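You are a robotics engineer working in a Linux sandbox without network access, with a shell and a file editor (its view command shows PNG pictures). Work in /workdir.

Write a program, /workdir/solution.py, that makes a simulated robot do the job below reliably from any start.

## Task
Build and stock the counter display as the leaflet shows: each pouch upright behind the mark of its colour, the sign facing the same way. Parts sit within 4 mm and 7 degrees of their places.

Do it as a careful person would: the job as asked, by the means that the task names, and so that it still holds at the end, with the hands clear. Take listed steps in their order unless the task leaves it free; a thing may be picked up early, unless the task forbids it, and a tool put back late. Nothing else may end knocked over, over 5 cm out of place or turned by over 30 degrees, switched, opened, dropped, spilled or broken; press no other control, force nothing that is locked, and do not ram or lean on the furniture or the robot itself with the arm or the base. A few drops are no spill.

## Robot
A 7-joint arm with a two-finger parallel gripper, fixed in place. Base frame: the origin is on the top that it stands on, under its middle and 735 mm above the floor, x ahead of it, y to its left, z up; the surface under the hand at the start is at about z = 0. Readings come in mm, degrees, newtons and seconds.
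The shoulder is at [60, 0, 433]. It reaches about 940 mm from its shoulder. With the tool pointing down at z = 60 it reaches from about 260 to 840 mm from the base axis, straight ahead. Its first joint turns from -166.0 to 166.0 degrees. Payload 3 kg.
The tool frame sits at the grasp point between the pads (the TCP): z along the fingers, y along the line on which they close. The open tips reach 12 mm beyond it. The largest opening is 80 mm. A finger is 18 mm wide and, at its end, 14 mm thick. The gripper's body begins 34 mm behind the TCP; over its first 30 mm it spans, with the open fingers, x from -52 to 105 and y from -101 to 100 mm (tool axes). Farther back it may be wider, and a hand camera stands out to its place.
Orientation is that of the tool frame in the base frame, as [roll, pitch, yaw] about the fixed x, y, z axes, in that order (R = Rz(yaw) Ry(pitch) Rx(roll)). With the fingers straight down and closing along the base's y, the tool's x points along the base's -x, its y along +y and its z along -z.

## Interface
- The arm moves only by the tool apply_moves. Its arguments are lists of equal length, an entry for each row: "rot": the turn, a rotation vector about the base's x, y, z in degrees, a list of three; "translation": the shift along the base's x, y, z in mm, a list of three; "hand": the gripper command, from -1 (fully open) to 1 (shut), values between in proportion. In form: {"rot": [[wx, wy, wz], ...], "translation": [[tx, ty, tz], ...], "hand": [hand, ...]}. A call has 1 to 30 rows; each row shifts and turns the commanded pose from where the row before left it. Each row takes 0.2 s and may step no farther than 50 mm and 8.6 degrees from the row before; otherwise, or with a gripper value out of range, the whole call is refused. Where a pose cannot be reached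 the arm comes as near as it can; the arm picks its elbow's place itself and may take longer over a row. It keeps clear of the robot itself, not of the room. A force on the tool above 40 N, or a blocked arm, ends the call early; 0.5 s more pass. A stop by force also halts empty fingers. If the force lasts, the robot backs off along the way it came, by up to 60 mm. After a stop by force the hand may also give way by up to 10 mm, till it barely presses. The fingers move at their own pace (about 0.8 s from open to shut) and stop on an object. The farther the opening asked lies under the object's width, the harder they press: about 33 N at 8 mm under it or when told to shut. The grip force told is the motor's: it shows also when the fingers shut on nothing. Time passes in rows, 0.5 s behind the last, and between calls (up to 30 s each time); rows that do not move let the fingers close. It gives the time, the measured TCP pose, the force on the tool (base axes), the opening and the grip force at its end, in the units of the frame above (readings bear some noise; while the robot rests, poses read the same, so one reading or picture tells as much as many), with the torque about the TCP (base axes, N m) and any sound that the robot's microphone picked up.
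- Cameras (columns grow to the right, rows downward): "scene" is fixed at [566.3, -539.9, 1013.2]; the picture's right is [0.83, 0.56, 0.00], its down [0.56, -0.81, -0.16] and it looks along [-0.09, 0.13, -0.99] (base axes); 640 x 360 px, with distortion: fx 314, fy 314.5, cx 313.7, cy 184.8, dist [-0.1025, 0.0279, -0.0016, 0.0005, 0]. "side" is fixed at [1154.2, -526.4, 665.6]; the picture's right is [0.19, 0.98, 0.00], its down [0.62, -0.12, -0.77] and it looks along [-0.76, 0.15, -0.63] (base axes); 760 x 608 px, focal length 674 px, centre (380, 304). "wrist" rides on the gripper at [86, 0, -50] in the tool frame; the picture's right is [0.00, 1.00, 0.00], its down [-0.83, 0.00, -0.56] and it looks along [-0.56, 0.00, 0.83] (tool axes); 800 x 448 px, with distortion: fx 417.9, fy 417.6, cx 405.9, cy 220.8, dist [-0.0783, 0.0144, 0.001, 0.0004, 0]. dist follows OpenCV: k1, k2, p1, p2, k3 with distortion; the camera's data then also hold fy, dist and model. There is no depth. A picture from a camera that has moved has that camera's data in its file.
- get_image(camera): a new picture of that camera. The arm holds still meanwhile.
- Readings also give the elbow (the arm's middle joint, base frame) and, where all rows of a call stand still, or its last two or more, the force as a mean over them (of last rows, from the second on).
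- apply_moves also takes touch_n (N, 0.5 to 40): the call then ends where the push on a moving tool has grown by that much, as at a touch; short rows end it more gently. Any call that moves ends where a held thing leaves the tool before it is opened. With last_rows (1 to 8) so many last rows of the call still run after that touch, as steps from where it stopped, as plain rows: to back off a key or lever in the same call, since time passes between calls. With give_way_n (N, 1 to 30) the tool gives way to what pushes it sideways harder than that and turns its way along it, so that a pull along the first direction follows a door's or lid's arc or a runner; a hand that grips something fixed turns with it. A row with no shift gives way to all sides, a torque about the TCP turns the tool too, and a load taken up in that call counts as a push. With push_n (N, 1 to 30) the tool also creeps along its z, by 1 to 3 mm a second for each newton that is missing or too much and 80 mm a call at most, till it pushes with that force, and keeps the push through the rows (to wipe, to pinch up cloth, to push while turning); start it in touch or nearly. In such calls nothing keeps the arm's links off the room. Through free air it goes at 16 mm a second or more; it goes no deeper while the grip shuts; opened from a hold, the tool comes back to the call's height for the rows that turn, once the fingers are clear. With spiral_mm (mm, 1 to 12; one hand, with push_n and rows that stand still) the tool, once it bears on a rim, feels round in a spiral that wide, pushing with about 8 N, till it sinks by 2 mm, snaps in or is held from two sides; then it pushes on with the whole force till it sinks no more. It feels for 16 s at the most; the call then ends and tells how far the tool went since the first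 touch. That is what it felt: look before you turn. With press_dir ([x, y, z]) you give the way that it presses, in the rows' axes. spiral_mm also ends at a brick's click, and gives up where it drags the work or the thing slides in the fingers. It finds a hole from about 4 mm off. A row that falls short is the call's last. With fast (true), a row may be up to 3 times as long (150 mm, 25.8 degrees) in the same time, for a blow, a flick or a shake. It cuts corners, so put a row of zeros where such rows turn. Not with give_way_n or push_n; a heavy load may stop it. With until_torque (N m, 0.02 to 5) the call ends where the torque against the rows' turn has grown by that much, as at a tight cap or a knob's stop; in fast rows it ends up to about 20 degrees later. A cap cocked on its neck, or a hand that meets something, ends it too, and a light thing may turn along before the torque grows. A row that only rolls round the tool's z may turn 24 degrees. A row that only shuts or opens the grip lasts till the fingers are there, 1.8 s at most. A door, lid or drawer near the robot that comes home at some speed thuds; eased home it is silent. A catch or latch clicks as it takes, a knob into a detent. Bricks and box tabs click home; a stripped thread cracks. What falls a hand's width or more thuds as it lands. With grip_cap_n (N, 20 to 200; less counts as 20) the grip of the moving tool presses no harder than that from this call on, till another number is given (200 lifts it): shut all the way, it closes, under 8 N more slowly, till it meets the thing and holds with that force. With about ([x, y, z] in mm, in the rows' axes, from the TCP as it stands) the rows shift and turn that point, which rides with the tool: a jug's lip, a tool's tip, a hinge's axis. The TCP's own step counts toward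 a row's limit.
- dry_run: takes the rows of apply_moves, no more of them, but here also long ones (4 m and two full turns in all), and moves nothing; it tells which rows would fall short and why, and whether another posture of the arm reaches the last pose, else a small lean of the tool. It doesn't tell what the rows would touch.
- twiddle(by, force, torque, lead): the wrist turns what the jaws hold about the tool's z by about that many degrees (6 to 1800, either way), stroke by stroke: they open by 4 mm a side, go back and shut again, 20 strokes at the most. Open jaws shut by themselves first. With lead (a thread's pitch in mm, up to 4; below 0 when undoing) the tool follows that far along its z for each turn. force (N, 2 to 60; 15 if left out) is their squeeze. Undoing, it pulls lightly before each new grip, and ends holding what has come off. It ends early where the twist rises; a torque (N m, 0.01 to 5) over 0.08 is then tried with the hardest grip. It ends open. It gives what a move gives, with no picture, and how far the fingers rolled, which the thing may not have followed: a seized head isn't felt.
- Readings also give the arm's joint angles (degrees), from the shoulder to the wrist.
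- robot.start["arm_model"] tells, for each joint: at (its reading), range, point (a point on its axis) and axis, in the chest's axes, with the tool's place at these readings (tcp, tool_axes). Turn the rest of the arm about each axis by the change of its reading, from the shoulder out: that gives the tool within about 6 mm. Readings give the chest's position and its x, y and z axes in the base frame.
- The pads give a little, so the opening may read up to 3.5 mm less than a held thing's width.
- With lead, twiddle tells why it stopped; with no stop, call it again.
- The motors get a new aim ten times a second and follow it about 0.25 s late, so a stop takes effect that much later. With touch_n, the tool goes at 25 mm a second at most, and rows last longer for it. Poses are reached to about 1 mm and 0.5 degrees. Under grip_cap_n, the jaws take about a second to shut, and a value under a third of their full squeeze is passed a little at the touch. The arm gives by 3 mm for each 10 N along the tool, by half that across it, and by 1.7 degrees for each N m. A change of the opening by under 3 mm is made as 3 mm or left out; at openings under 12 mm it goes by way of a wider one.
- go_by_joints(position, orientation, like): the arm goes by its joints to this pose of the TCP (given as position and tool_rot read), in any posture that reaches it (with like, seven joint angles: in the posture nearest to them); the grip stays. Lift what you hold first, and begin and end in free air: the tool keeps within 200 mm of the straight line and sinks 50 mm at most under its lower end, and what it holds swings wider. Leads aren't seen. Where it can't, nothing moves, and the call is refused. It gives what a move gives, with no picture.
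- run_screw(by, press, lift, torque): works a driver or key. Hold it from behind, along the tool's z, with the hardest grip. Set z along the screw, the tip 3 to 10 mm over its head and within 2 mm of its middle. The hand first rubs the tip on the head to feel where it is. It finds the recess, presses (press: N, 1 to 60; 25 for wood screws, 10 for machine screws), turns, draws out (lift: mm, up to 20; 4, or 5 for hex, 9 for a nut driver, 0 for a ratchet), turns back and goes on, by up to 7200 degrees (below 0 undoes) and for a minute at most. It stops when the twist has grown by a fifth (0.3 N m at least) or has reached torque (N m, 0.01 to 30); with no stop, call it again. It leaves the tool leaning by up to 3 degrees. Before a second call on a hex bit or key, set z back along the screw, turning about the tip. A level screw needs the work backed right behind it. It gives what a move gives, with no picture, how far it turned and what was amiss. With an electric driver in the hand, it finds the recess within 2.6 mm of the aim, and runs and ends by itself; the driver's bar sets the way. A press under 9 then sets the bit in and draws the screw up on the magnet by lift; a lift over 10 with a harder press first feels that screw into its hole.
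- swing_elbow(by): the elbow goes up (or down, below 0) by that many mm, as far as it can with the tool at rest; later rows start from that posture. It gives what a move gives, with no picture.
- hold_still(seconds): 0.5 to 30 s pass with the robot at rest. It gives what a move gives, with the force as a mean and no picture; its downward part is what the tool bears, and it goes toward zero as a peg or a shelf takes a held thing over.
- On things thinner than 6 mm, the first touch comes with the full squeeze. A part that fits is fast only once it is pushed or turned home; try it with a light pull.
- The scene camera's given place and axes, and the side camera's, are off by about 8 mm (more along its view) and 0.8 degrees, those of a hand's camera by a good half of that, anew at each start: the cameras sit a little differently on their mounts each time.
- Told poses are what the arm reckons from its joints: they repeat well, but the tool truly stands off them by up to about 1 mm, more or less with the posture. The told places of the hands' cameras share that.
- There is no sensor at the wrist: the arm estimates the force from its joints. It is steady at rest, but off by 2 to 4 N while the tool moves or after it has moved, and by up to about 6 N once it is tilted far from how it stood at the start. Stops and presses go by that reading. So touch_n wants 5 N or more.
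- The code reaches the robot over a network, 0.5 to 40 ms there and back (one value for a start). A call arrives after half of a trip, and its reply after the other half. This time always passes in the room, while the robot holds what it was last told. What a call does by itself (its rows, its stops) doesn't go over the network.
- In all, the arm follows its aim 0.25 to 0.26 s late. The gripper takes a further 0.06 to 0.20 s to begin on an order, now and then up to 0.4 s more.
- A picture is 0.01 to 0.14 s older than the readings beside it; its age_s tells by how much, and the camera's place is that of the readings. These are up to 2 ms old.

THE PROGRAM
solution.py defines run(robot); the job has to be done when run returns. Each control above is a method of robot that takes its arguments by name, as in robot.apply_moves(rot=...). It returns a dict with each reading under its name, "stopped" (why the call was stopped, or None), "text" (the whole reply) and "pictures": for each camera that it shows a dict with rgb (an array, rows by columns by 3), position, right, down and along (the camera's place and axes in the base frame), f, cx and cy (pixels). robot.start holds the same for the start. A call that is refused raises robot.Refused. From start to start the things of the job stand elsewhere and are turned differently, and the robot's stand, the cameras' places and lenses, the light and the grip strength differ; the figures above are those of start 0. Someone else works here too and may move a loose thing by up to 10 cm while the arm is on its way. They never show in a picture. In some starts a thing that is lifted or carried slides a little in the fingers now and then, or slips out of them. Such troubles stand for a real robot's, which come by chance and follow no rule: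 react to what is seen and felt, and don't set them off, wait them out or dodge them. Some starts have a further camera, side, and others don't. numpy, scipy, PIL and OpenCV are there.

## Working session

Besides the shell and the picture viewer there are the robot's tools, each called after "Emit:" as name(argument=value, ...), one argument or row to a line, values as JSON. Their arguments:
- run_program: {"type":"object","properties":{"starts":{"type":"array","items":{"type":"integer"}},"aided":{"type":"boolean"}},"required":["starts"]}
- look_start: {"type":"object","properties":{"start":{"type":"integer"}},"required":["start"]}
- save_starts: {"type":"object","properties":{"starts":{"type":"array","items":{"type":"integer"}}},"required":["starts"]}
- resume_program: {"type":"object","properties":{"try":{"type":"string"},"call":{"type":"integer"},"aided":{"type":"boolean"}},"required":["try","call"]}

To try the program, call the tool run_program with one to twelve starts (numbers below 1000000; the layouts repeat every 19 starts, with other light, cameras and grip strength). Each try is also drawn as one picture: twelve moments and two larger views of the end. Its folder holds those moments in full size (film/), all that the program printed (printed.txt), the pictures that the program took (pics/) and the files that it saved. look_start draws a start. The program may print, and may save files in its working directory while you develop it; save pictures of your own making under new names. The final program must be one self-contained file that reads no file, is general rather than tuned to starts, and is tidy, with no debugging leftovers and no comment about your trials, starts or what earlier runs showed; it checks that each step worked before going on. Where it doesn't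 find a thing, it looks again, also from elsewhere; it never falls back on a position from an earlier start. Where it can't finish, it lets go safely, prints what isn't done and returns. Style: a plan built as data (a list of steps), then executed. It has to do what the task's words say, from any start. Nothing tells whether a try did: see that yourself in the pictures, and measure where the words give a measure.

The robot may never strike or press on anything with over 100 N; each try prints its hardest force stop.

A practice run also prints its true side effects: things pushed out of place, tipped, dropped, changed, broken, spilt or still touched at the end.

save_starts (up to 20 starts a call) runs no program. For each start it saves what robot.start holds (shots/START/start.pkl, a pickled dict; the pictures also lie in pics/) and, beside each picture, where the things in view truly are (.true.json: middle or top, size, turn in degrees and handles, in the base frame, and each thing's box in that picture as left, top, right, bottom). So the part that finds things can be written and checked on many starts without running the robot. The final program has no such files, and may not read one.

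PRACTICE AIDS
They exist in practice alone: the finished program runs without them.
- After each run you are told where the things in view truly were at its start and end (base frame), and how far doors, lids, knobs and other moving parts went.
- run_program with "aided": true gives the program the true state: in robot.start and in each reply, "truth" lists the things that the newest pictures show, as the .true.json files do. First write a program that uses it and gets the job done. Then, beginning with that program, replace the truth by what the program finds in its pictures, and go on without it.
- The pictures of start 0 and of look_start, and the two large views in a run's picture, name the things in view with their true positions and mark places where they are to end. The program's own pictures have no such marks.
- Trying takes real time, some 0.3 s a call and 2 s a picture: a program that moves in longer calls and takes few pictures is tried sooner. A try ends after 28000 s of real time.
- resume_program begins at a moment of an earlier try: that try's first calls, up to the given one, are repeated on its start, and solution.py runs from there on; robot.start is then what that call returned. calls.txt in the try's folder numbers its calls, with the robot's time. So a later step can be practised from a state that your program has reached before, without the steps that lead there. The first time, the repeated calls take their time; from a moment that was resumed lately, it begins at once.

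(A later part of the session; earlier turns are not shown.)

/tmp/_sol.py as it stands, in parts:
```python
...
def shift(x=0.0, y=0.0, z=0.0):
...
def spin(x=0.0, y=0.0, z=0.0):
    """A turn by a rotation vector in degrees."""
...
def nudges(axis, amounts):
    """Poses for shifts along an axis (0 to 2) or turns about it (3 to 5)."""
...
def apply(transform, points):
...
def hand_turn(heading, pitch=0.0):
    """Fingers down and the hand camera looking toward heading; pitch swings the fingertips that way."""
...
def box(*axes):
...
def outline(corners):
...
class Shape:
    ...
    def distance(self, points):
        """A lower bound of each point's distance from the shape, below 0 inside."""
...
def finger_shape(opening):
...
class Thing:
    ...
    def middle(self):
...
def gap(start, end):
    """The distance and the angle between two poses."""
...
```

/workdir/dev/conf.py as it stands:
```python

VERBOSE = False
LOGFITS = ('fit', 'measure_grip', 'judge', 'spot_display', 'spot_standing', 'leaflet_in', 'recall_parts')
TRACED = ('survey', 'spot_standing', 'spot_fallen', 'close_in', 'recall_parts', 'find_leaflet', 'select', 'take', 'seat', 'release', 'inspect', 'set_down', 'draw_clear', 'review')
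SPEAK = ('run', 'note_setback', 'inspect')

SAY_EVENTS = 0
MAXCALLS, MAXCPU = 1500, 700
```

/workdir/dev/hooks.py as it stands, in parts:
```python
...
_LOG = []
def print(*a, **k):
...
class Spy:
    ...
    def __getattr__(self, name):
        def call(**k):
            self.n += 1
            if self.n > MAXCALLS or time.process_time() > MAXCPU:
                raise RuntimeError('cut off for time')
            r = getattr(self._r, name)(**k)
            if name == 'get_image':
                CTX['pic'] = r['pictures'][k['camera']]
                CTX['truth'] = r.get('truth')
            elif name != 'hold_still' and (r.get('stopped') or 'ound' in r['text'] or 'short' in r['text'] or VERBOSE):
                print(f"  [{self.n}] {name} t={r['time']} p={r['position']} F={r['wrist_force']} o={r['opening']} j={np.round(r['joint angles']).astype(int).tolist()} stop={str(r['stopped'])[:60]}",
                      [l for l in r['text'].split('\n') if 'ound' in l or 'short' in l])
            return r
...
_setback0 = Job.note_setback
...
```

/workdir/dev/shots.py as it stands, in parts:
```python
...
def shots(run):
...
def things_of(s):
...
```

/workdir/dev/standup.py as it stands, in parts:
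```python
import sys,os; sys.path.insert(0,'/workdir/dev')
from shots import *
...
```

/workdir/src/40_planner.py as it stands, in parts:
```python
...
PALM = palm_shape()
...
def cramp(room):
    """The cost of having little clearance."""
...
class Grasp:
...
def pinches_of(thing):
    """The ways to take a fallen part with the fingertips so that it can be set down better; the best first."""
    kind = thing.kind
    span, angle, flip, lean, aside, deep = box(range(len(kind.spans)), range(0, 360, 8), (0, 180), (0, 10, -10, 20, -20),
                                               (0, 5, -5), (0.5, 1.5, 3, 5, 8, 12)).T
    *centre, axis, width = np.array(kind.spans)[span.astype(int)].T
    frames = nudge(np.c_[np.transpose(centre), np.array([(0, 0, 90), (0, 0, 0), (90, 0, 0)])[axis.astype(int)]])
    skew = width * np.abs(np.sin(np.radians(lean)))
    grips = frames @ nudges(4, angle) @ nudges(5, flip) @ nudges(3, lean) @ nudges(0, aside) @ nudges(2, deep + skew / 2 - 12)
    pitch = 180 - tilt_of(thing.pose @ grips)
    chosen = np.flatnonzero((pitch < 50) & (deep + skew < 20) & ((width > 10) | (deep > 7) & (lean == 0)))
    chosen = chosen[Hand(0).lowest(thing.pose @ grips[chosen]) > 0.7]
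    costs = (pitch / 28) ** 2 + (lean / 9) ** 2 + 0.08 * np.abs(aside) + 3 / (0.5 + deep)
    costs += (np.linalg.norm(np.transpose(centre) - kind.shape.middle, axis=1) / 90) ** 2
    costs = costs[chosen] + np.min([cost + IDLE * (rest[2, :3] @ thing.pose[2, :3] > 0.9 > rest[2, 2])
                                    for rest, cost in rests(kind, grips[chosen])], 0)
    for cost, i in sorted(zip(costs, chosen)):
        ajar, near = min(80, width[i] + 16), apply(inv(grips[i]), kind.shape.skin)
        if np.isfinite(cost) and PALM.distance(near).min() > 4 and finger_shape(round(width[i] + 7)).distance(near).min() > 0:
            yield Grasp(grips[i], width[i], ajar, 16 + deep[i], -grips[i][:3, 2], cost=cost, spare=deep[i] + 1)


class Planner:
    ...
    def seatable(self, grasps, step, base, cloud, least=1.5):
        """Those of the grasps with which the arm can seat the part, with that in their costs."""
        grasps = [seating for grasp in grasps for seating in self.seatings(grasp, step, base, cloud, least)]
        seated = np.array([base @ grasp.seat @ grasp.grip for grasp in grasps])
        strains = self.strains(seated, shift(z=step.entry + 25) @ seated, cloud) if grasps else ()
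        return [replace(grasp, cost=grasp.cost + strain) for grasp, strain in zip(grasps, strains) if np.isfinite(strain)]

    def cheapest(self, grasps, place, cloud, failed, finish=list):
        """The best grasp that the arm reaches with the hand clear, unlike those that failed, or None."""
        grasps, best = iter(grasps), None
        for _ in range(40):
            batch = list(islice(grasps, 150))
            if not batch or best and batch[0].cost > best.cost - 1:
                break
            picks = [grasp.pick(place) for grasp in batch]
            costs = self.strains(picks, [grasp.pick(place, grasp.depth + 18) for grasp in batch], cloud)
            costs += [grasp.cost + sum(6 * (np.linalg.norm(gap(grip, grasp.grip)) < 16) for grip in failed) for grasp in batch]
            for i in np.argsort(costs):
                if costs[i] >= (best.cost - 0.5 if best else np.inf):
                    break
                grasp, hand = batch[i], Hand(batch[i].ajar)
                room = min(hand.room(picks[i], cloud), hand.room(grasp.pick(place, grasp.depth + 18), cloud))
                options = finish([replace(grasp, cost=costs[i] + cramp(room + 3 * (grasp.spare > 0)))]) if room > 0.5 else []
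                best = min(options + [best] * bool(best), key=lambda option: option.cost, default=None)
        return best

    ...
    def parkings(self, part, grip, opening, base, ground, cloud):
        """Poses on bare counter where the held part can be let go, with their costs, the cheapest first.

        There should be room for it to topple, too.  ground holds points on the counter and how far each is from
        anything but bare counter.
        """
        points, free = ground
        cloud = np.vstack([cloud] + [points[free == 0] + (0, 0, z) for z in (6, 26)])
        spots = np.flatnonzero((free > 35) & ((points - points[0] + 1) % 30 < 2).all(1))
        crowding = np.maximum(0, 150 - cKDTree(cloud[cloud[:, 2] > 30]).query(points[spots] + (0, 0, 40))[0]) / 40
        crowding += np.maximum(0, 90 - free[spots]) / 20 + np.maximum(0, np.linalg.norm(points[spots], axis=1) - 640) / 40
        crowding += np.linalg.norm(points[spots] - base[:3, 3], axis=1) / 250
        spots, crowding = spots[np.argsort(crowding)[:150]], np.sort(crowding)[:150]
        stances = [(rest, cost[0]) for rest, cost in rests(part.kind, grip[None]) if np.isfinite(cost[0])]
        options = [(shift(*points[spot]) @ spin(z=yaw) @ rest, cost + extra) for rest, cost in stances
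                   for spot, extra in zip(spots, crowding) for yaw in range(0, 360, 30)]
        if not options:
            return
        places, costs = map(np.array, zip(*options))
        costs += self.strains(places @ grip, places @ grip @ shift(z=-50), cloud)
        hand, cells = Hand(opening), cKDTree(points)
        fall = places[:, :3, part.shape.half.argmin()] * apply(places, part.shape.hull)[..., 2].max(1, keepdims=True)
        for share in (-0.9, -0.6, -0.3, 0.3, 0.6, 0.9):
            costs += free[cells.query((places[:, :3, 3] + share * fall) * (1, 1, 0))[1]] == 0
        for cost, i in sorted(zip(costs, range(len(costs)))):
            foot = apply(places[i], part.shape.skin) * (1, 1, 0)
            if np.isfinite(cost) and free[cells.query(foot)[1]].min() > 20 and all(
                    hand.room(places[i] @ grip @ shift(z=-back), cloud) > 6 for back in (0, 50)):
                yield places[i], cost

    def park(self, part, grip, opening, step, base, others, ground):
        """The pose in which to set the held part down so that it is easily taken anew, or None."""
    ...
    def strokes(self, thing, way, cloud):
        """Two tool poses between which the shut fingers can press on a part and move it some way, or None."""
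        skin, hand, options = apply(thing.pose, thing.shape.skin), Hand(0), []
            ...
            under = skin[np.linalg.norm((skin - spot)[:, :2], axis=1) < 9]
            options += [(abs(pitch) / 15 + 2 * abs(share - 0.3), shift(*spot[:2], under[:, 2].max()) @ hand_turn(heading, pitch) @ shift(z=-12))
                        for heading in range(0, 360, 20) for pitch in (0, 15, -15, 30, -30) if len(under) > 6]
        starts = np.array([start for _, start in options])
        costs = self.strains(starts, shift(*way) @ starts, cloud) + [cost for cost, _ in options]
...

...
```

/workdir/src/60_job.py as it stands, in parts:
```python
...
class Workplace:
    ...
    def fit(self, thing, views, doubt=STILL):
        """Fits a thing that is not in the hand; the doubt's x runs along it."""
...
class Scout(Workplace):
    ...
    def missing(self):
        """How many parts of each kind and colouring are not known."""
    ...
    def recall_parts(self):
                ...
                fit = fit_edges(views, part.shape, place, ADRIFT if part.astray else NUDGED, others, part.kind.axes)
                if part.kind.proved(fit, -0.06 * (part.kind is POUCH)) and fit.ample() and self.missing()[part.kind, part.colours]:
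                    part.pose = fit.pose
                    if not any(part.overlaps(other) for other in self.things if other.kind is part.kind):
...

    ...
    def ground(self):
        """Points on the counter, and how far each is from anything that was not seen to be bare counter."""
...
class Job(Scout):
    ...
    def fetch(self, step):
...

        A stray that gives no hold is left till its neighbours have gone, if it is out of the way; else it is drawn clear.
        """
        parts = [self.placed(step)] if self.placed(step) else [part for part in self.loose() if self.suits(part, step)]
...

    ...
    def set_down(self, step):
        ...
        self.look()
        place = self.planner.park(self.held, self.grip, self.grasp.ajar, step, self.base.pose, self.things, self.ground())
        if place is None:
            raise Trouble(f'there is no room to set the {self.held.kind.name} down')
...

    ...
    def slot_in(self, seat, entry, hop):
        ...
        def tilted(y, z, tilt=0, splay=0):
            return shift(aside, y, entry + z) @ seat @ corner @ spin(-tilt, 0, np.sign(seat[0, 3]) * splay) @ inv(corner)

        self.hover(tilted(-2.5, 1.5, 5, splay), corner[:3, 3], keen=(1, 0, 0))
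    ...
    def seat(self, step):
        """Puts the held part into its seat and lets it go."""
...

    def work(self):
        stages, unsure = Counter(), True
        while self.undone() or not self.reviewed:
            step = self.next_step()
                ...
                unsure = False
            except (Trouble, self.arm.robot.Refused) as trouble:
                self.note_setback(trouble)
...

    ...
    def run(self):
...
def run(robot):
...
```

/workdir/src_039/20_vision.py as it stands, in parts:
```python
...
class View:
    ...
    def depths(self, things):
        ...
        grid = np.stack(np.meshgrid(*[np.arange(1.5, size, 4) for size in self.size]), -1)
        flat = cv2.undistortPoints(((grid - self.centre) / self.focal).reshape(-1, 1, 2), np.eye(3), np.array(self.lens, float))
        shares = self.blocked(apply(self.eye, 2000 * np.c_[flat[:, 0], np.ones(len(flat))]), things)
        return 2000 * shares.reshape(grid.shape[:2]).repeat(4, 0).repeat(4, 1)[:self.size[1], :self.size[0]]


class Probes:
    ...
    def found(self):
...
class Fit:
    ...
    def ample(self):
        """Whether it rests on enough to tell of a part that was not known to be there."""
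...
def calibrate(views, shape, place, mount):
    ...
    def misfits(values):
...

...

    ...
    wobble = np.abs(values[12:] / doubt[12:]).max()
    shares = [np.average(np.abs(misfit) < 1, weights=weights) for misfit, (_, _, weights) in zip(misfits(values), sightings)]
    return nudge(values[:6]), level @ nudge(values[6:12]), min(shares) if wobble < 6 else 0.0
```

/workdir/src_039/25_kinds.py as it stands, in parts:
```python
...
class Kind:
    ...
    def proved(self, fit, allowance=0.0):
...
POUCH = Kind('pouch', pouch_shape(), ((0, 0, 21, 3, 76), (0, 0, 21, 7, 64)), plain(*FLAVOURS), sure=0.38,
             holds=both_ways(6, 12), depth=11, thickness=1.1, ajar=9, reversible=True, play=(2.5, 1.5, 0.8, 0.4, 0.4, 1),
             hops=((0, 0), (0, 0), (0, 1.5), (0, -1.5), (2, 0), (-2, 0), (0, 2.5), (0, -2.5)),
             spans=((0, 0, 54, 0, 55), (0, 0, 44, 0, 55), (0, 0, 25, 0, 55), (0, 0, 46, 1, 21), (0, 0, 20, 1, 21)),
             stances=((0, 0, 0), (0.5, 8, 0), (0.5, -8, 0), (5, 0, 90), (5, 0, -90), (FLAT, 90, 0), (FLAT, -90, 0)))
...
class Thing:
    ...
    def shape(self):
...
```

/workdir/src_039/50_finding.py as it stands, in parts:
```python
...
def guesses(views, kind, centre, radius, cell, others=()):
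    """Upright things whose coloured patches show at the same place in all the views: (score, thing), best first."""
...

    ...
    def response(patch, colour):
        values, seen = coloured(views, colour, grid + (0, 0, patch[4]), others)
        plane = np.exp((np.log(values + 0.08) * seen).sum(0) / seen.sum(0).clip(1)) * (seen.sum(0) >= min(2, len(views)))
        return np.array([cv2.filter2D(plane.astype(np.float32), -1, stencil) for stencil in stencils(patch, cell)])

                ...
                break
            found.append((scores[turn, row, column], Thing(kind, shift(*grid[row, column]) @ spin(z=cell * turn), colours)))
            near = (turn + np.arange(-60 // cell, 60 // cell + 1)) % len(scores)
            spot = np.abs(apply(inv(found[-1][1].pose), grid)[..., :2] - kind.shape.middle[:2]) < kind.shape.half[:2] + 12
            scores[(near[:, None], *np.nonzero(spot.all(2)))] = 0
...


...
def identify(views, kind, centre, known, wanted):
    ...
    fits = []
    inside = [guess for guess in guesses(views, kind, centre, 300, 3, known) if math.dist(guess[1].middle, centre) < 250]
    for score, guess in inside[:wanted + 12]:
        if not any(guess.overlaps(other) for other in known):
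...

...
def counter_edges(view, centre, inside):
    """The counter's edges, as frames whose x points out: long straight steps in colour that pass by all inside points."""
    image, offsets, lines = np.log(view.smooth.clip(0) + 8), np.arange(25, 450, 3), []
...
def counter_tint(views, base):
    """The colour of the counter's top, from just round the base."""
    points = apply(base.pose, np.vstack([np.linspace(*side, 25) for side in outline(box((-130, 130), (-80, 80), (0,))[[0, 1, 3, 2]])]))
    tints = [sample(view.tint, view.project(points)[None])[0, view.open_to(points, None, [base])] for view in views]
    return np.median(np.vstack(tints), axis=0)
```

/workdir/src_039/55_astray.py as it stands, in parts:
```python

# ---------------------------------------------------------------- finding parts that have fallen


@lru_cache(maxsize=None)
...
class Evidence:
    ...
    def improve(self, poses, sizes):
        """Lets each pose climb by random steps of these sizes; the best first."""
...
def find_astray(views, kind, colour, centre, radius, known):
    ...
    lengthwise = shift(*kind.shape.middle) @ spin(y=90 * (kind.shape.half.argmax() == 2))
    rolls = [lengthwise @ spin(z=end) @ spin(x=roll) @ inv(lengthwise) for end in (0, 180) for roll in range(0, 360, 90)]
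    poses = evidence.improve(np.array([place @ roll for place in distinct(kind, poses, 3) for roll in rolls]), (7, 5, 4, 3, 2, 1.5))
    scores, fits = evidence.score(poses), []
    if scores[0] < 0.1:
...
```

```bash
cd /workdir; cat > /tmp/e.py <<'EOF'
import sys
sys.path.insert(0,'/workdir/dev'); from ed import *
sub('20_vision.py','''        flat = cv2.undistortPoints(((grid - self.centre) / self.focal).reshape(-1, 1, 2), np.eye(3), np.array(self.lens, float))
''','''        bent = ((grid - self.centre) / self.focal).reshape(-1, 1, 2)
        flat = cv2.undistortPoints(bent, np.eye(3), np.array(self.lens, float))
''')
sub('20_vision.py','''    shares = [np.average(np.abs(misfit) < 1, weights=weights) for misfit, (_, _, weights) in zip(misfits(values), sightings)]
''','''    shares = [np.average(np.abs(misfit) < 1, weights=weights)
              for misfit, (_, _, weights) in zip(misfits(values), sightings)]
''')
sub('25_kinds.py','''ajar=9, reversible=True, play=(2.5, 1.5, 0.8, 0.4, 0.4, 1),
''','''ajar=9, reversible=True,
             play=(2.5, 1.5, 0.8, 0.4, 0.4, 1),
''')
sub('40_planner.py','''    span, angle, flip, lean, aside, deep = box(range(len(kind.spans)), range(0, 360, 8), (0, 180), (0, 10, -10, 20, -20),
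                                               (0, 5, -5), (0.5, 1.5, 3, 5, 8, 12)).T
''','''    span, angle, flip, lean, aside, deep = box(range(len(kind.spans)), range(0, 360, 8), (0, 180),
                                               (0, 10, -10, 20, -20), (0, 5, -5), (0.5, 1.5, 3, 5, 8, 12)).T
''')
sub('40_planner.py','''    grips = frames @ nudges(4, angle) @ nudges(5, flip) @ nudges(3, lean) @ nudges(0, aside) @ nudges(2, deep + skew / 2 - 12)
''','''    grips = frames @ nudges(4, angle) @ nudges(5, flip) @ nudges(3, lean)
    grips = grips @ nudges(0, aside) @ nudges(2, deep + skew / 2 - 12)
''')
sub('40_planner.py','''        ajar, near = min(80, width[i] + 16), apply(inv(grips[i]), kind.shape.skin)
        if np.isfinite(cost) and PALM.distance(near).min() > 4 and finger_shape(round(width[i] + 7)).distance(near).min() > 0:
            yield Grasp(grips[i], width[i], ajar, 16 + deep[i], -grips[i][:3, 2], cost=cost, spare=deep[i] + 1)
''','''        fingers, near = finger_shape(round(width[i] + 7)), apply(inv(grips[i]), kind.shape.skin)
        if np.isfinite(cost) and PALM.distance(near).min() > 4 and fingers.distance(near).min() > 0:
            yield Grasp(grips[i], width[i], min(80, width[i] + 16), 16 + deep[i], -grips[i][:3, 2],
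                        cost=cost, spare=deep[i] + 1)
''')
sub('40_planner.py','''        return [replace(grasp, cost=grasp.cost + strain) for grasp, strain in zip(grasps, strains) if np.isfinite(strain)]
''','''        return [replace(grasp, cost=grasp.cost + strain) for grasp, strain in zip(grasps, strains) if strain < np.inf]
''')
sub('40_planner.py','''            costs += [grasp.cost + sum(6 * (np.linalg.norm(gap(grip, grasp.grip)) < 16) for grip in failed) for grasp in batch]
''','''            costs += [grasp.cost + sum(6 * (np.linalg.norm(gap(grip, grasp.grip)) < 16) for grip in failed)
                      for grasp in batch]
''')
sub('40_planner.py','''                options = finish([replace(grasp, cost=costs[i] + cramp(room + 3 * (grasp.spare > 0)))]) if room > 0.5 else []
''','''                grasp = replace(grasp, cost=costs[i] + cramp(room + 3 * (grasp.spare > 0)))
                options = finish([grasp]) if room > 0.5 else []
''')
sub('40_planner.py','''        crowding += np.maximum(0, 90 - free[spots]) / 20 + np.maximum(0, np.linalg.norm(points[spots], axis=1) - 640) / 40
''','''        crowding += np.maximum(0, 90 - free[spots]) / 20
        crowding += np.maximum(0, np.linalg.norm(points[spots], axis=1) - 640) / 40
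''')
sub('40_planner.py','''            options += [(abs(pitch) / 15 + 2 * abs(share - 0.3), shift(*spot[:2], under[:, 2].max()) @ hand_turn(heading, pitch) @ shift(z=-12))
''','''            options += [(abs(pitch) / 15 + 2 * abs(share - 0.3),
                         shift(*spot[:2], under[:, 2].max()) @ hand_turn(heading, pitch) @ shift(z=-12))
''')
sub('50_finding.py','''        plane = np.exp((np.log(values + 0.08) * seen).sum(0) / seen.sum(0).clip(1)) * (seen.sum(0) >= min(2, len(views)))
''','''        witnesses = seen.sum(0)
        plane = np.exp((np.log(values + 0.08) * seen).sum(0) / witnesses.clip(1)) * (witnesses >= min(2, len(views)))
''')
sub('50_finding.py','''            found.append((scores[turn, row, column], Thing(kind, shift(*grid[row, column]) @ spin(z=cell * turn), colours)))
''','''            place = shift(*grid[row, column]) @ spin(z=cell * turn)
            found.append((scores[turn, row, column], Thing(kind, place, colours)))
''')
sub('50_finding.py','''apply(inv(found[-1][1].pose), grid)''','''apply(inv(place), grid)''')
sub('50_finding.py','''    inside = [guess for guess in guesses(views, kind, centre, 300, 3, known) if math.dist(guess[1].middle, centre) < 250]
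''','''    inside = [(score, guess) for score, guess in guesses(views, kind, centre, 300, 3, known)
              if math.dist(guess.middle, centre) < 250]
''')
sub('50_finding.py','''"""The counter's edges, as frames whose x points out: long straight steps in colour that pass by all inside points."""''','''"""The counter's edges, as frames whose x points out: long straight steps in colour beyond all inside points."""''')
sub('50_finding.py','''    points = apply(base.pose, np.vstack([np.linspace(*side, 25) for side in outline(box((-130, 130), (-80, 80), (0,))[[0, 1, 3, 2]])]))
''','''    sides = outline([(-130, -80, 0), (-130, 80, 0), (130, 80, 0), (130, -80, 0)])
    points = apply(base.pose, np.vstack([np.linspace(*side, 25) for side in sides]))
''')
sub('55_astray.py','''    rolls = [lengthwise @ spin(z=end) @ spin(x=roll) @ inv(lengthwise) for end in (0, 180) for roll in range(0, 360, 90)]
    poses = evidence.improve(np.array([place @ roll for place in distinct(kind, poses, 3) for roll in rolls]), (7, 5, 4, 3, 2, 1.5))
''','''    poses = np.array([place @ lengthwise @ spin(z=end) @ spin(x=roll) @ inv(lengthwise)
                      for place in distinct(kind, poses, 3) for end in (0, 180) for roll in range(0, 360, 90)])
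    poses = evidence.improve(poses, (7, 5, 4, 3, 2, 1.5))
''')
sub('55_astray.py','''# ---------------------------------------------------------------- finding parts that have fallen

''','''# ---------------------------------------------------------------- finding parts that have fallen
''')
sub('60_job.py','''                if part.kind.proved(fit, -0.06 * (part.kind is POUCH)) and fit.ample() and self.missing()[part.kind, part.colours]:
''','''                proved = part.kind.proved(fit, -0.06 * (part.kind is POUCH)) and fit.ample()
                if proved and self.missing()[part.kind, part.colours]:
''')
sub('60_job.py','''        A stray that gives no hold is left till its neighbours have gone, if it is out of the way; else it is drawn clear.
''','''        A stray that gives no hold waits till its neighbours have gone, if it is out of the way; else it is drawn clear.
''')
sub('60_job.py','''        place = self.planner.park(self.held, self.grip, self.grasp.ajar, step, self.base.pose, self.things, self.ground())
''','''        ground = self.ground()
        place = self.planner.park(self.held, self.grip, self.grasp.ajar, step, self.base.pose, self.things, ground)
''')
sub('60_job.py','''            return shift(aside, y, entry + z) @ seat @ corner @ spin(-tilt, 0, np.sign(seat[0, 3]) * splay) @ inv(corner)
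''','''            turn = spin(x=-tilt, z=np.sign(seat[0, 3]) * splay)
            return shift(aside, y, entry + z) @ seat @ corner @ turn @ inv(corner)
''')
EOF
python3 /tmp/e.py; awk 'length>120{print FILENAME":"FNR": "$0}' src/*.py; sed -n 120,200p dev/hooks.py
```

```text
def _setback(self, trouble):
    _setback0(self, trouble)
    print('    at setback: opening', self.arm.opening, 'tool', self.arm.tool[:3, 3], 'call', self.arm.robot.n)


Job.note_setback = _setback


def _traced(name):
    f = getattr(Job, name)

    def wrapped(self, *a, **k):
        t = time.process_time()
        print(f"[{self.arm.robot.n}] t={self.arm.reading['time']} {name}", *[x.name for x in a if isinstance(x, Step)])
        r = f(self, *a, **k)
        if name in ('spot_standing', 'spot_fallen', 'survey', 'recall_parts'):
            print('    missing', {k.name + ' ' + c[0]: n for (k, c), n in self.missing().items()}, 'cpu %.1f' % (time.process_time() - t),
                  [(x.kind.name, x.middle.round().tolist(), round(tilt_of(x.pose))) for x in self.things if x.astray])
        if name == 'find_leaflet':
            print('    leaflet', [(x.pose[:2, 3].round().tolist(), round(yaw_of(x.pose))) for x in self.things if x.kind is LEAFLET], 'cpu %.1f' % (time.process_time() - t))
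        if name == 'set_down':
            x = self.things[-1]; print('    set down at', x.middle, 'tilt %.1f' % tilt_of(x.pose), 'cpu %.1f' % (time.process_time() - t))
        if name == 'select' and r:
            g = r[1]; print('    grasp', g.grip[:3, 3], 'z', g.grip[:3, 2], 'x', g.grip[:3, 0], 'lean', g.lean, 'cost %.1f' % g.cost, 'at', r[0].pose[:3, 3], 'seat', g.seat is not None and g.seat[:3, 3], 'width', g.width, 'cpu %.1f' % (time.process_time() - t))
        return r
    setattr(Job, name, wrapped)


for _n in TRACED:
    _traced(_n)


def run(robot):
    t = time.process_time()
    job = CTX['job'] = Job(Spy(robot))
    try:
        job.run()
    except Exception:
        print(traceback.format_exc()[-250:])
    if job.base:
        print('   base', np.round(job.base.pose[:2, 3], 1), '%.1f' % yaw_of(job.base.pose), 'marks', job.base.colours)
    print('END calls', job.arm.robot.n, 'pics', len(SHOTS), 'time', job.arm.reading['time'], 'cpu %.0f' % (time.process_time() - t))
    open('log.txt', 'w').write('\n'.join(_LOG) + '\n')
    pickle.dump(SHOTS, open('shots.pkl', 'wb'))
```

```bash
cd /workdir; cat > /tmp/e.py <<'EOF'
import sys
sys.path.insert(0,'/workdir/dev'); from ed import *
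s=open('/workdir/src/60_job.py').read()
s=s.replace('except (Trouble, self.arm.robot.Refused) as trouble:','except Exception as trouble:')
open('/workdir/src/60_job.py','w').write(s)
sub('60_job.py','''    def work(self):
''','''    def work(self):
        """Goes through the plan.  After a setback of any sort, all is looked over before the work goes on."""
''')
h=open('/workdir/dev/hooks.py').read()
h=h.replace("raise RuntimeError('cut off for time')","raise KeyboardInterrupt('cut off for time')")
h=h.replace("""        job.run()
    except Exception:""","""        job.run()
    except BaseException:""")
h=h.replace("""    _setback0(self, trouble)
""","""    _setback0(self, trouble)
    if not isinstance(trouble, Trouble):
        builtins.print('BUG', traceback.format_exc()[-400:]); _LOG.append(traceback.format_exc())
""")
open('/workdir/dev/hooks.py','w').write(h)
EOF
python3 /tmp/e.py; sed -i 's/MAXCALLS, MAXCPU = 1500, 700/MAXCALLS, MAXCPU = 1700, 1000/' dev/conf.py; dev/build.sh
```

```text
2382 solution.py
```

Emit:
run_program(
  starts=[121,122,125,126],
)

```text
start 121: the program ran to its end; ended at 1128 s after 675 calls; force stops 0; side effects: none; picture: runs/041_start121/film.png
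truly, at the start (base frame, mm): display base middle [432.0, -337.0, 12.0], turned -110.0 degrees; display side middle [69.0, -267.0, 90.0], turned 7.0 degrees; display side middle [158.0, -255.0, 90.0], turned 7.0 degrees; blue step block middle [716.0, -491.0, 37.0], turned 1.0 degrees; pink rail middle [146.0, -472.0, 24.0], turned 7.0 degrees; pink rail middle [141.0, -432.0, 24.0], turned 7.0 degrees; pink rail middle [136.0, -393.0, 24.0], turned 7.0 degrees; yellow sign board middle [131.0, -353.0, 40.0], turned 7.0 degrees; chilli pouch middle [635.0, -430.0, 52.0], turned 1.0 degrees; lime pouch middle [715.0, -428.0, 52.0], turned 1.0 degrees; cheese pouch middle [795.0, -427.0, 52.0], turned 1.0 degrees; cheese pouch middle [633.0, -350.0, 52.0], turned 1.0 degrees; chilli pouch middle [713.0, -348.0, 52.0], turned 1.0 degrees; lime pouch middle [793.0, -347.0, 52.0], turned 1.0 degrees; counter display leaflet middle [444.0, -53.0, 133.0], turned 2.0 degrees; pouch tray middle [714.0, -383.0, 13.0], turned 1.0 degrees
truly, at the end (base frame, mm): display base middle [433.0, -337.0, 12.0], turned -110.0 degrees; display side middle [400.0, -426.0, 94.0], turned -110.0 degrees; display side middle [465.0, -247.0, 94.0], turned -110.0 degrees; blue step block middle [440.0, -340.0, 47.0], turned -110.0 degrees; pink rail middle [395.0, -323.0, 48.0], turned -110.0 degrees; pink rail middle [425.0, -334.0, 88.0], turned -110.0 degrees; pink rail middle [455.0, -346.0, 123.0], turned -110.0 degrees; yellow sign board middle [470.0, -351.0, 176.0], turned -110.0 degrees; chilli pouch middle [390.0, -384.0, 70.0], turned -110.0 degrees; lime pouch middle [429.0, -273.0, 70.0], turned -110.0 degrees; cheese pouch middle [439.0, -339.0, 110.0], turned 70.0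 degrees; cheese pouch middle [409.0, -329.0, 70.0], turned -110.0 degrees; chilli pouch middle [419.0, -396.0, 110.0], turned -110.0 degrees; lime pouch middle [460.0, -284.0, 110.0], turned 70.0 degrees; counter display leaflet middle [444.0, -53.0, 133.0], turned 2.0 degrees; pouch tray middle [714.0, -383.0, 13.0], turned 1.0 degrees
The display is done.
   base [ 431.5 -336.4] -110.3 marks ('green', 'yellow', 'red')
END calls 675 pics 137 time 1127.7 cpu 136

start 122: the program ran to its end; ended at 1817 s after 1011 calls; force stops 0; side effects: none; picture: runs/041_start122/film.png
truly, at the start (base frame, mm): display base middle [435.0, -295.0, 12.0], turned 0.0 degrees; display side middle [111.0, -221.0, 90.0], turned -1.0 degrees; display side middle [201.0, -222.0, 90.0], turned -1.0 degrees; blue step block middle [703.0, -400.0, 37.0], turned -2.0 degrees; pink rail middle [158.0, -434.0, 24.0], turned -1.0 degrees; pink rail middle [158.0, -394.0, 24.0], turned -1.0 degrees; pink rail middle [159.0, -354.0, 24.0], turned -1.0 degrees; yellow sign board middle [159.0, -314.0, 40.0], turned -1.0 degrees; chilli pouch middle [625.0, -334.0, 52.0], turned -2.0 degrees; lime pouch middle [705.0, -337.0, 52.0], turned -2.0 degrees; cheese pouch middle [785.0, -339.0, 52.0], turned -2.0 degrees; cheese pouch middle [628.0, -254.0, 52.0], turned -2.0 degrees; chilli pouch middle [708.0, -257.0, 52.0], turned -2.0 degrees; lime pouch middle [800.0, -259.0, 52.0], turned -1.0 degrees; counter display leaflet middle [454.0, 12.0, 133.0], turned 13.0 degrees
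truly, at the end (base frame, mm): display base middle [435.0, -293.0, 12.0], turned 0.0 degrees; display side middle [530.0, -293.0, 94.0], turned 0.0 degrees; display side middle [340.0, -293.0, 94.0], turned 0.0 degrees; blue step block middle [435.0, -285.0, 47.0], turned 0.0 degrees; pink rail middle [435.0, -334.0, 48.0], turned 0.0 degrees; pink rail middle [434.0, -301.0, 88.0], turned 0.0 degrees; pink rail middle [436.0, -270.0, 123.0], turned 0.0 degrees; yellow sign board middle [435.0, -254.0, 176.0], turned 0.0 degrees; chilli pouch middle [495.0, -317.0, 70.0], turned -1.0 degrees; lime pouch middle [376.0, -317.0, 70.0], turned 0.0 degrees; cheese pouch middle [437.0, -316.0, 70.0], turned -1.0 degrees; cheese pouch middle [435.0, -285.0, 110.0], turned 179.0 degrees; chilli pouch middle [494.0, -285.0, 110.0], turned -1.0 degrees; lime pouch middle [376.0, -284.0, 110.0], turned -1.0 degrees; counter display leaflet middle [454.0, 12.0, 133.0], turned 13.0 degrees; pouch tray middle [706.0, -292.0, 13.0], turned -2.0 degrees
Setback: a move was stopped: stopped in row 5: the held thing left the tool; the commanded pose is now the measured one
Setback: a move was stopped: stopped in row 10: the held thing left the tool; the commanded pose is now the measured one
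The display is done.
   base [ 435.3 -293.9] -0.6 marks ('green', 'yellow', 'red')
END calls 1011 pics 231 time 1817.0 cpu 326

start 125: the program ran to its end; ended at 1784 s after 1018 calls; force stops 0; side effects: none; picture: runs/041_start125/film.png
truly, at the start (base frame, mm): display base middle [325.0, -247.0, 12.0], turned -168.0 degrees; display side middle [205.0, -642.0, 90.0], turned 87.0 degrees; display side middle [209.0, -552.0, 90.0], turned 87.0 degrees; blue step block middle [400.0, 9.0, 37.0], turned 91.0 degrees; pink rail middle [420.0, -602.0, 24.0], turned 87.0 degrees; pink rail middle [380.0, -600.0, 24.0], turned 87.0 degrees; pink rail middle [340.0, -598.0, 24.0], turned 87.0 degrees; yellow sign board middle [300.0, -596.0, 40.0], turned 87.0 degrees; chilli pouch middle [339.0, -72.0, 52.0], turned 91.0 degrees; lime pouch middle [337.0, 8.0, 52.0], turned 91.0 degrees; cheese pouch middle [336.0, 88.0, 52.0], turned 91.0 degrees; cheese pouch middle [259.0, -73.0, 52.0], turned 91.0 degrees; chilli pouch middle [257.0, 7.0, 52.0], turned 91.0 degrees; lime pouch middle [256.0, 87.0, 52.0], turned 91.0 degrees; display parts tray middle [295.0, -596.0, 13.0], turned 87.0 degrees; counter display leaflet middle [-8.0, -353.0, 133.0], turned 84.0 degrees
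truly, at the end (base frame, mm): display base middle [325.0, -247.0, 12.0], turned -168.0 degrees; display side middle [232.0, -267.0, 94.0], turned -168.0 degrees; display side middle [418.0, -228.0, 94.0], turned -168.0 degrees; blue step block middle [326.0, -255.0, 47.0], turned -168.0 degrees; pink rail middle [318.0, -207.0, 48.0], turned 12.0 degrees; pink rail middle [324.0, -240.0, 88.0], turned 12.0 degrees; pink rail middle [330.0, -271.0, 123.0], turned 12.0 degrees; yellow sign board middle [300.0, -596.0, 40.0], turned 87.0 degrees; chilli pouch middle [269.0, -267.0, 110.0], turned -168.0 degrees; lime pouch middle [377.0, -211.0, 70.0], turned 12.0 degrees; cheese pouch middle [320.0, -223.0, 70.0], turned 12.0 degrees; cheese pouch middle [325.0, -255.0, 110.0], turned 12.0 degrees; chilli pouch middle [243.0, 7.0, 52.0], turned 92.0 degrees; lime pouch middle [384.0, -243.0, 110.0], turned 12.0 degrees; pouch tray middle [278.0, 8.0, 13.0], turned 92.0 degrees
Setback: the pouch is not where it was
Setback: the pouch is not where it was
Setback: no pouch can be taken
Setback: no pouch can be taken
Setback: no pouch can be taken
Setback: no pouch can be taken
Setback: no pouch can be taken
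Setback: no pouch can be taken
Setback: no pouch can be taken
Setback: no pouch can be taken
Setback: no pouch can be taken
Setback: no pouch can be taken
Setback: no pouch can be taken
Not done: front right pouch, sign
   base [ 324.4 -246.9] -168.2 marks ('green', 'yellow', 'red')
END calls 1018 pics 242 time 1784.0 cpu 305

start 126: the program ran to its end; ended at 1054 s after 702 calls; force stops 0; side effects: none; picture: runs/041_start126/film.png
truly, at the start (base frame, mm): display base middle [454.0, -369.0, 12.0], turned 78.0 degrees; display side middle [70.0, -253.0, 90.0], turned -1.0 degrees; display side middle [160.0, -254.0, 90.0], turned -1.0 degrees; blue step block middle [709.0, -436.0, 37.0], turned 6.0 degrees; pink rail middle [118.0, -467.0, 24.0], turned -1.0 degrees; pink rail middle [119.0, -427.0, 24.0], turned -1.0 degrees; pink rail middle [119.0, -387.0, 24.0], turned -1.0 degrees; yellow sign board middle [119.0, -347.0, 40.0], turned -1.0 degrees; chilli pouch middle [623.0, -381.0, 52.0], turned 6.0 degrees; lime pouch middle [702.0, -373.0, 52.0], turned 6.0 degrees; cheese pouch middle [782.0, -366.0, 52.0], turned 6.0 degrees; cheese pouch middle [615.0, -302.0, 52.0], turned 6.0 degrees; chilli pouch middle [694.0, -294.0, 52.0], turned 6.0 degrees; lime pouch middle [774.0, -286.0, 52.0], turned 6.0 degrees; display parts tray middle [119.0, -342.0, 13.0], turned -1.0 degrees
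truly, at the end (base frame, mm): display base middle [453.0, -369.0, 12.0], turned 78.0 degrees; display side middle [473.0, -276.0, 94.0], turned 78.0 degrees; display side middle [433.0, -462.0, 94.0], turned 78.0 degrees; blue step block middle [446.0, -368.0, 47.0], turned 78.0 degrees; pink rail middle [493.0, -378.0, 48.0], turned -102.0 degrees; pink rail middle [461.0, -372.0, 88.0], turned -102.0 degrees; pink rail middle [430.0, -365.0, 123.0], turned -102.0 degrees; yellow sign board middle [414.0, -361.0, 176.0], turned 78.0 degrees; chilli pouch middle [457.0, -308.0, 110.0], turned 78.0 degrees; lime pouch middle [432.0, -425.0, 110.0], turned 78.0 degrees; cheese pouch middle [444.0, -368.0, 110.0], turned 78.0 degrees; cheese pouch middle [477.0, -374.0, 70.0], turned 78.0 degrees; chilli pouch middle [489.0, -315.0, 70.0], turned 77.0 degrees; lime pouch middle [464.0, -432.0, 70.0], turned 78.0 degrees; counter display leaflet middle [447.0, -59.0, 133.0], turned -1.0 degrees; pouch tray middle [698.0, -329.0, 13.0], turned 6.0 degrees
The display is done.
   base [ 453.4 -368.9] 77.6 marks ('green', 'yellow', 'red')
END calls 702 pics 138 time 1054.2 cpu 125
```

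```bash
cd /workdir; grep -n "Setback" runs/041_start125/log.txt | head -4; grep -n "take \|grasp \[" runs/041_start125/log.txt | cut -c1-190 | tail -24
```

```text
252:Setback: the pouch is not where it was
295:Setback: the pouch is not where it was
402:Setback: no pouch can be taken
439:Setback: no pouch can be taken
73:    grasp [  0.  42. 146.] z [-0. -0. -1.] x [ 0.  1. -0.] lean 0 cost 0.4 at [ 203.98 -642.1     5.85] seat [95.2  0.  10. ] width 5.5 cpu 0.4
74:[102] t=186.0 take right side
98:    grasp [-32.   16.   61.5] z [-0.  0. -1.] x [ 1. -0. -0.] lean 0 cost 2.1 at [399.75   9.3    5.71] seat [ 0.  8. 16.] width 5.5 cpu 1.1
99:[157] t=254.6 take step block
126:    grasp [ 0.    0.   25.14] z [-0.14  0.   -0.99] x [-0.99  0.    0.14] lean 0 cost 0.5 at [ 419.78 -601.83    5.72] seat [  0. -40.  30.] width 5.5 cpu 7.0
127:[210] t=341.5 take front rail
151:    grasp [ 0.  0. 38.] z [ 0.  0. -1.] x [-1.  0. -0.] lean 0 cost 3.2 at [ 379.7  -599.89    5.77] seat [ 0. -8. 70.] width 5.5 cpu 4.0
152:[254] t=419.3 take middle rail
176:    grasp [ 0.  0. 38.] z [ 0.  0. -1.] x [-1.  0. -0.] lean 0 cost 3.3 at [ 339.63 -598.03    5.84] seat [  0.   24.  105.2] width 5.5 cpu 2.0
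177:[298] t=491.0 take back rail
200:    grasp [ 0.  0. 93.] z [ 0.  0. -1.] x [-1.  0. -0.] lean -5 cost 12.2 at [257.42 -72.67   6.79] seat [ 0.   8.3 64. ] width 1.1 cpu 3.5
201:[340] t=557.1 take back middle pouch
225:    grasp [ 0.   0.  95.5] z [-0.37  0.   -0.93] x [-0.93  0.    0.37] lean -10 cost 14.3 at [255.73  87.14   6.13] seat [-59.1   8.3  64. ] width 1.1 cpu 7.5
226:[386] t=633.5 take back left pouch
249:    grasp [ 6.    0.   95.86] z [-0.48  0.   -0.87] x [-0.87  0.    0.48] lean -10 cost 16.8 at [256.3    7.55   6.08] seat [59.1  8.3 64. ] width 1.1 cpu 3.3
250:[434] t=713.2 take back right pouch
292:    grasp [ 6.    0.   95.86] z [-0.48  0.   -0.87] x [-0.87  0.    0.48] lean -10 cost 18.1 at [253.46   6.95   6.24] seat [59.1  8.3 64. ] width 1.1 cpu 3.6
293:[495] t=827.9 take back right pouch
324:    grasp [ 0.    0.   94.92] z [ 0.26 -0.   -0.97] x [ 0.97 -0.    0.26] lean 0 cost 4.4 at [325.79 -70.19   5.24] seat [59.1  8.3 64. ] width 1.1 cpu 2.5
325:[545] t=918.7 take back right pouch
349:    grasp [ 0.    0.   94.92] z [-0.26  0.   -0.97] x [-0.97  0.    0.26] lean 0 cost 6.5 at [320.95  89.69   6.99] seat [  0.  -24.3  37. ] width 1.1 cpu 2.1
350:[593] t=1004.0 take front middle pouch
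373:    grasp [ 0.    0.   97.64] z [ 0.14  0.   -0.99] x [-0.99  0.   -0.14] lean 0 cost 7.7 at [323.32  10.16   5.76] seat [-59.1 -24.3  31. ] width 1.1 cpu 6.2
374:[639] t=1077.4 take front left pouch
```

View /workdir/runs/041_start125/film.png

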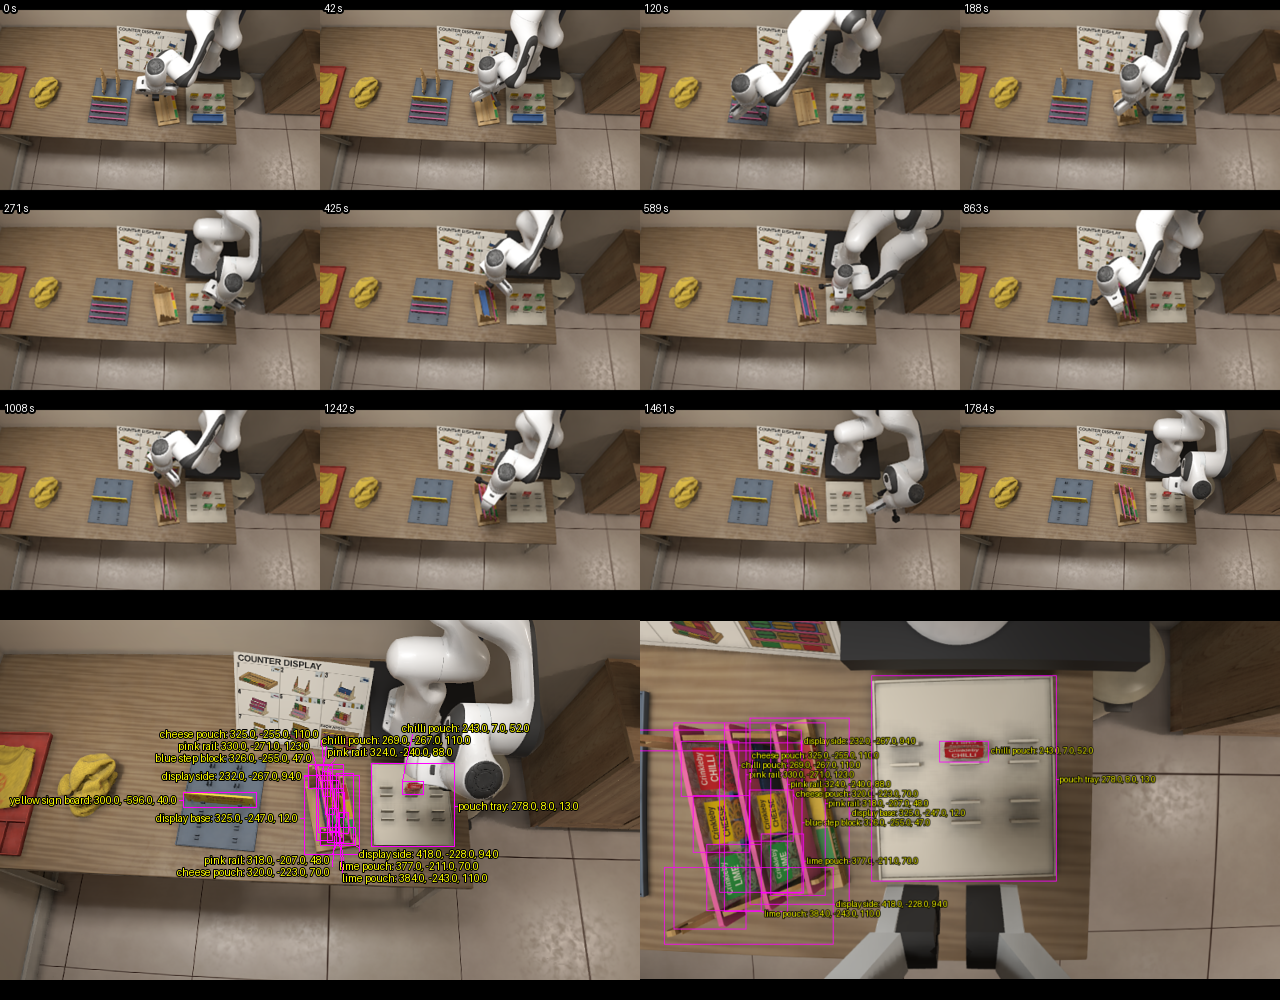

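```bash
cd /workdir; sed -n '226,256p;286,298p' runs/041_start125/log.txt | grep -v "EVENT held\|\['base'\]" | cut -c1-220; python3 dev/shots.py 041/125 2 1 0 | awk '$2>=425 && $2<=500' | cut -c1-100
```

```text
[386] t=633.5 take back left pouch
    fit fit ['pouch'] v[80, 81] d=[ 0.68  2.19 -0.32 -0.09  0.08 -1.25] s=0.84 n=82 ends=0.91 w=2
    fit fit ['pouch'] v[82] d=[-0.1   0.07 -0.06 -0.07 -0.07 -0.72] s=0.72 n=44 ends=0.68 w=1
    fit measure_grip ['pouch'] v[83] d=[ 0.25 -0.   -0.05 -0.09 -0.04  0.02] s=0.87 n=24 ends=0.90 w=1
[407] t=674.8 seat back left pouch
    fit measure_grip ['pouch'] v[84] d=[ 0.27 -0.01  0.12 -0.18  0.01 -0.01] s=0.69 n=22 ends=0.91 w=1
    fit measure_grip ['pouch'] v[85] d=[ 0.16 -0.09  0.08  0.02 -0.04 -0.01] s=0.51 n=24 ends=0.82 w=1
    fit measure_grip ['pouch'] v[86] d=[ 0.17  0.04  0.19  0.01 -0.03  0.05] s=0.71 n=24 ends=0.82 w=1
[422] t=697.9 release
[424] t=700.2 inspect
    fit judge ['pouch'] v[87, 88] d=[-0.19  0.4   0.56 -0.01 -0.01 -0.44] s=0.84 n=51 ends=0.73 w=2
[434] t=713.2 select back right pouch
[434] t=713.2 select back right pouch
    grasp [ 6.    0.   95.86] z [-0.48  0.   -0.87] x [-0.87  0.    0.48] lean -10 cost 16.8 at [256.3    7.55   6.08] seat [59.1  8.3 64. ] width 1.1 cpu 3.3
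[434] t=713.2 take back right pouch
    fit fit ['pouch'] v[89, 90] d=[-1.49  1.64 -0.01 -0.02 -0.04  0.05] s=0.29 n=82 ends=0.22 w=1
Setback: the pouch is not where it was
    at setback: opening 8.2 tool [314.4  33.8 167.5] call 444
[444] t=736.3 survey
    fit judge ['pouch'] v[103, 104, 105] d=[ 0.18 -0.33  0.31 -0.    0.01  0.14] s=0.57 n=70 ends=0.76 w=3
    fit judge ['pouch'] v[103, 104, 105] d=[ 0.92  0.02 -0.21  0.03 -0.03  0.02] s=0.55 n=66 ends=0.55 w=2
[495] t=827.9 select back right pouch
[495] t=827.9 select back right pouch
    grasp [ 6.    0.   95.86] z [-0.48  0.   -0.87] x [-0.87  0.    0.48] lean -10 cost 18.1 at [253.46   6.95   6.24] seat [59.1  8.3 64. ] width 1.1 cpu 3.6
[495] t=827.9 take back right pouch
    fit fit ['pouch'] v[106, 107] d=[-0.98 -1.6   0.33 -0.03 -0.06  0.08] s=0.28 n=82 ends=0.21 w=1
Setback: the pouch is not where it was
    at setback: opening 8.2 tool [311.5  33.1 167.9] call 504
[504] t=849.3 survey
87 429 wrist ['inspect', 'look_at', '<lambda>'] None
88 434 wrist ['inspect', 'look_at', '<lambda>'] None
89 439 wrist ['take', 'look_at', '<lambda>'] None
90 444 wrist ['take', 'look_at', '<lambda>'] None
91 448 wrist ['scan', 'look_at', '<lambda>'] None
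92 452 wrist ['scan', 'look_at', '<lambda>'] None
93 457 wrist ['scan', 'look_at', '<lambda>'] None
94 461 wrist ['scan', 'look_at', '<lambda>'] None
95 464 wrist ['scan', 'look_at', '<lambda>'] None
96 467 wrist ['scan', 'look_at', '<lambda>'] None
97 470 wrist ['scan', 'look_at', '<lambda>'] None
98 473 wrist ['scan', 'look_at', '<lambda>'] None
99 476 wrist ['scan', 'look_at', '<lambda>'] None
100 479 wrist ['scan', 'look_at', '<lambda>'] None
101 482 wrist ['scan', 'look_at', '<lambda>'] None
102 485 wrist ['scan', 'look_at', '<lambda>'] None
103 488 wrist ['review', 'look_at', '<lambda>'] None
104 492 wrist ['review', 'look_at', '<lambda>'] None
105 495 wrist ['review', 'look_at', '<lambda>'] None
106 499 wrist ['take', 'look_at', '<lambda>'] None
```

```bash
cd /workdir; python3 dev/shots.py 041/125 2 0.9 1 89 90 106 107; python3 - <<'EOF'
import sys; sys.path.insert(0,'/workdir/dev')
from shots import *
S=shots('041/125')
for n in (88,89,90,105,106,107):
    s=S[n]; print(n,s['tool'][:3,3],'z',s['tool'][:3,2],'x',s['tool'][:3,0],[ (t.middle.round(1).tolist()) for t in things_of(s) if t.kind is POUCH and not t.step])
EOF
```

```text
88 [ 372.7 -194.2  296.6] z [ 0.02 -0.06 -1.  ] x [-0.21  0.98 -0.07] [[256.3, 7.6, 52.1], [335.2, 88.2, 52.3], [337.9, -71.7, 50.9], [337.0, 8.9, 51.3]]
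89 [327.5   3.2 206.7] z [-0.27  0.02 -0.96] x [ 0.96 -0.07 -0.28] [[256.3, 7.6, 52.1], [335.2, 88.2, 52.3], [337.9, -71.7, 50.9], [337.0, 8.9, 51.3]]
90 [314.4  33.8 167.5] z [-0.48 -0.23 -0.85] x [-0.77 -0.37  0.53] [[256.3, 7.6, 52.1], [335.2, 88.2, 52.3], [337.9, -71.7, 50.9], [337.0, 8.9, 51.3]]
105 [ 347.3 -248.7  330.3] z [-0.34 -0.   -0.94] x [-0.94  0.    0.34] [[253.4, 7.0, 52.2], [320.3, 89.9, 52.6], [322.7, 10.2, 52.0], [325.2, -69.5, 52.3]]
106 [325.    2.5 207. ] z [-0.27  0.02 -0.96] x [ 0.96 -0.08 -0.28] [[253.4, 7.0, 52.2], [320.3, 89.9, 52.6], [322.7, 10.2, 52.0], [325.2, -69.5, 52.3]]
107 [311.5  33.1 167.9] z [-0.48 -0.23 -0.85] x [-0.77 -0.36  0.53] [[253.4, 7.0, 52.2], [320.3, 89.9, 52.6], [322.7, 10.2, 52.0], [325.2, -69.5, 52.3]]
```

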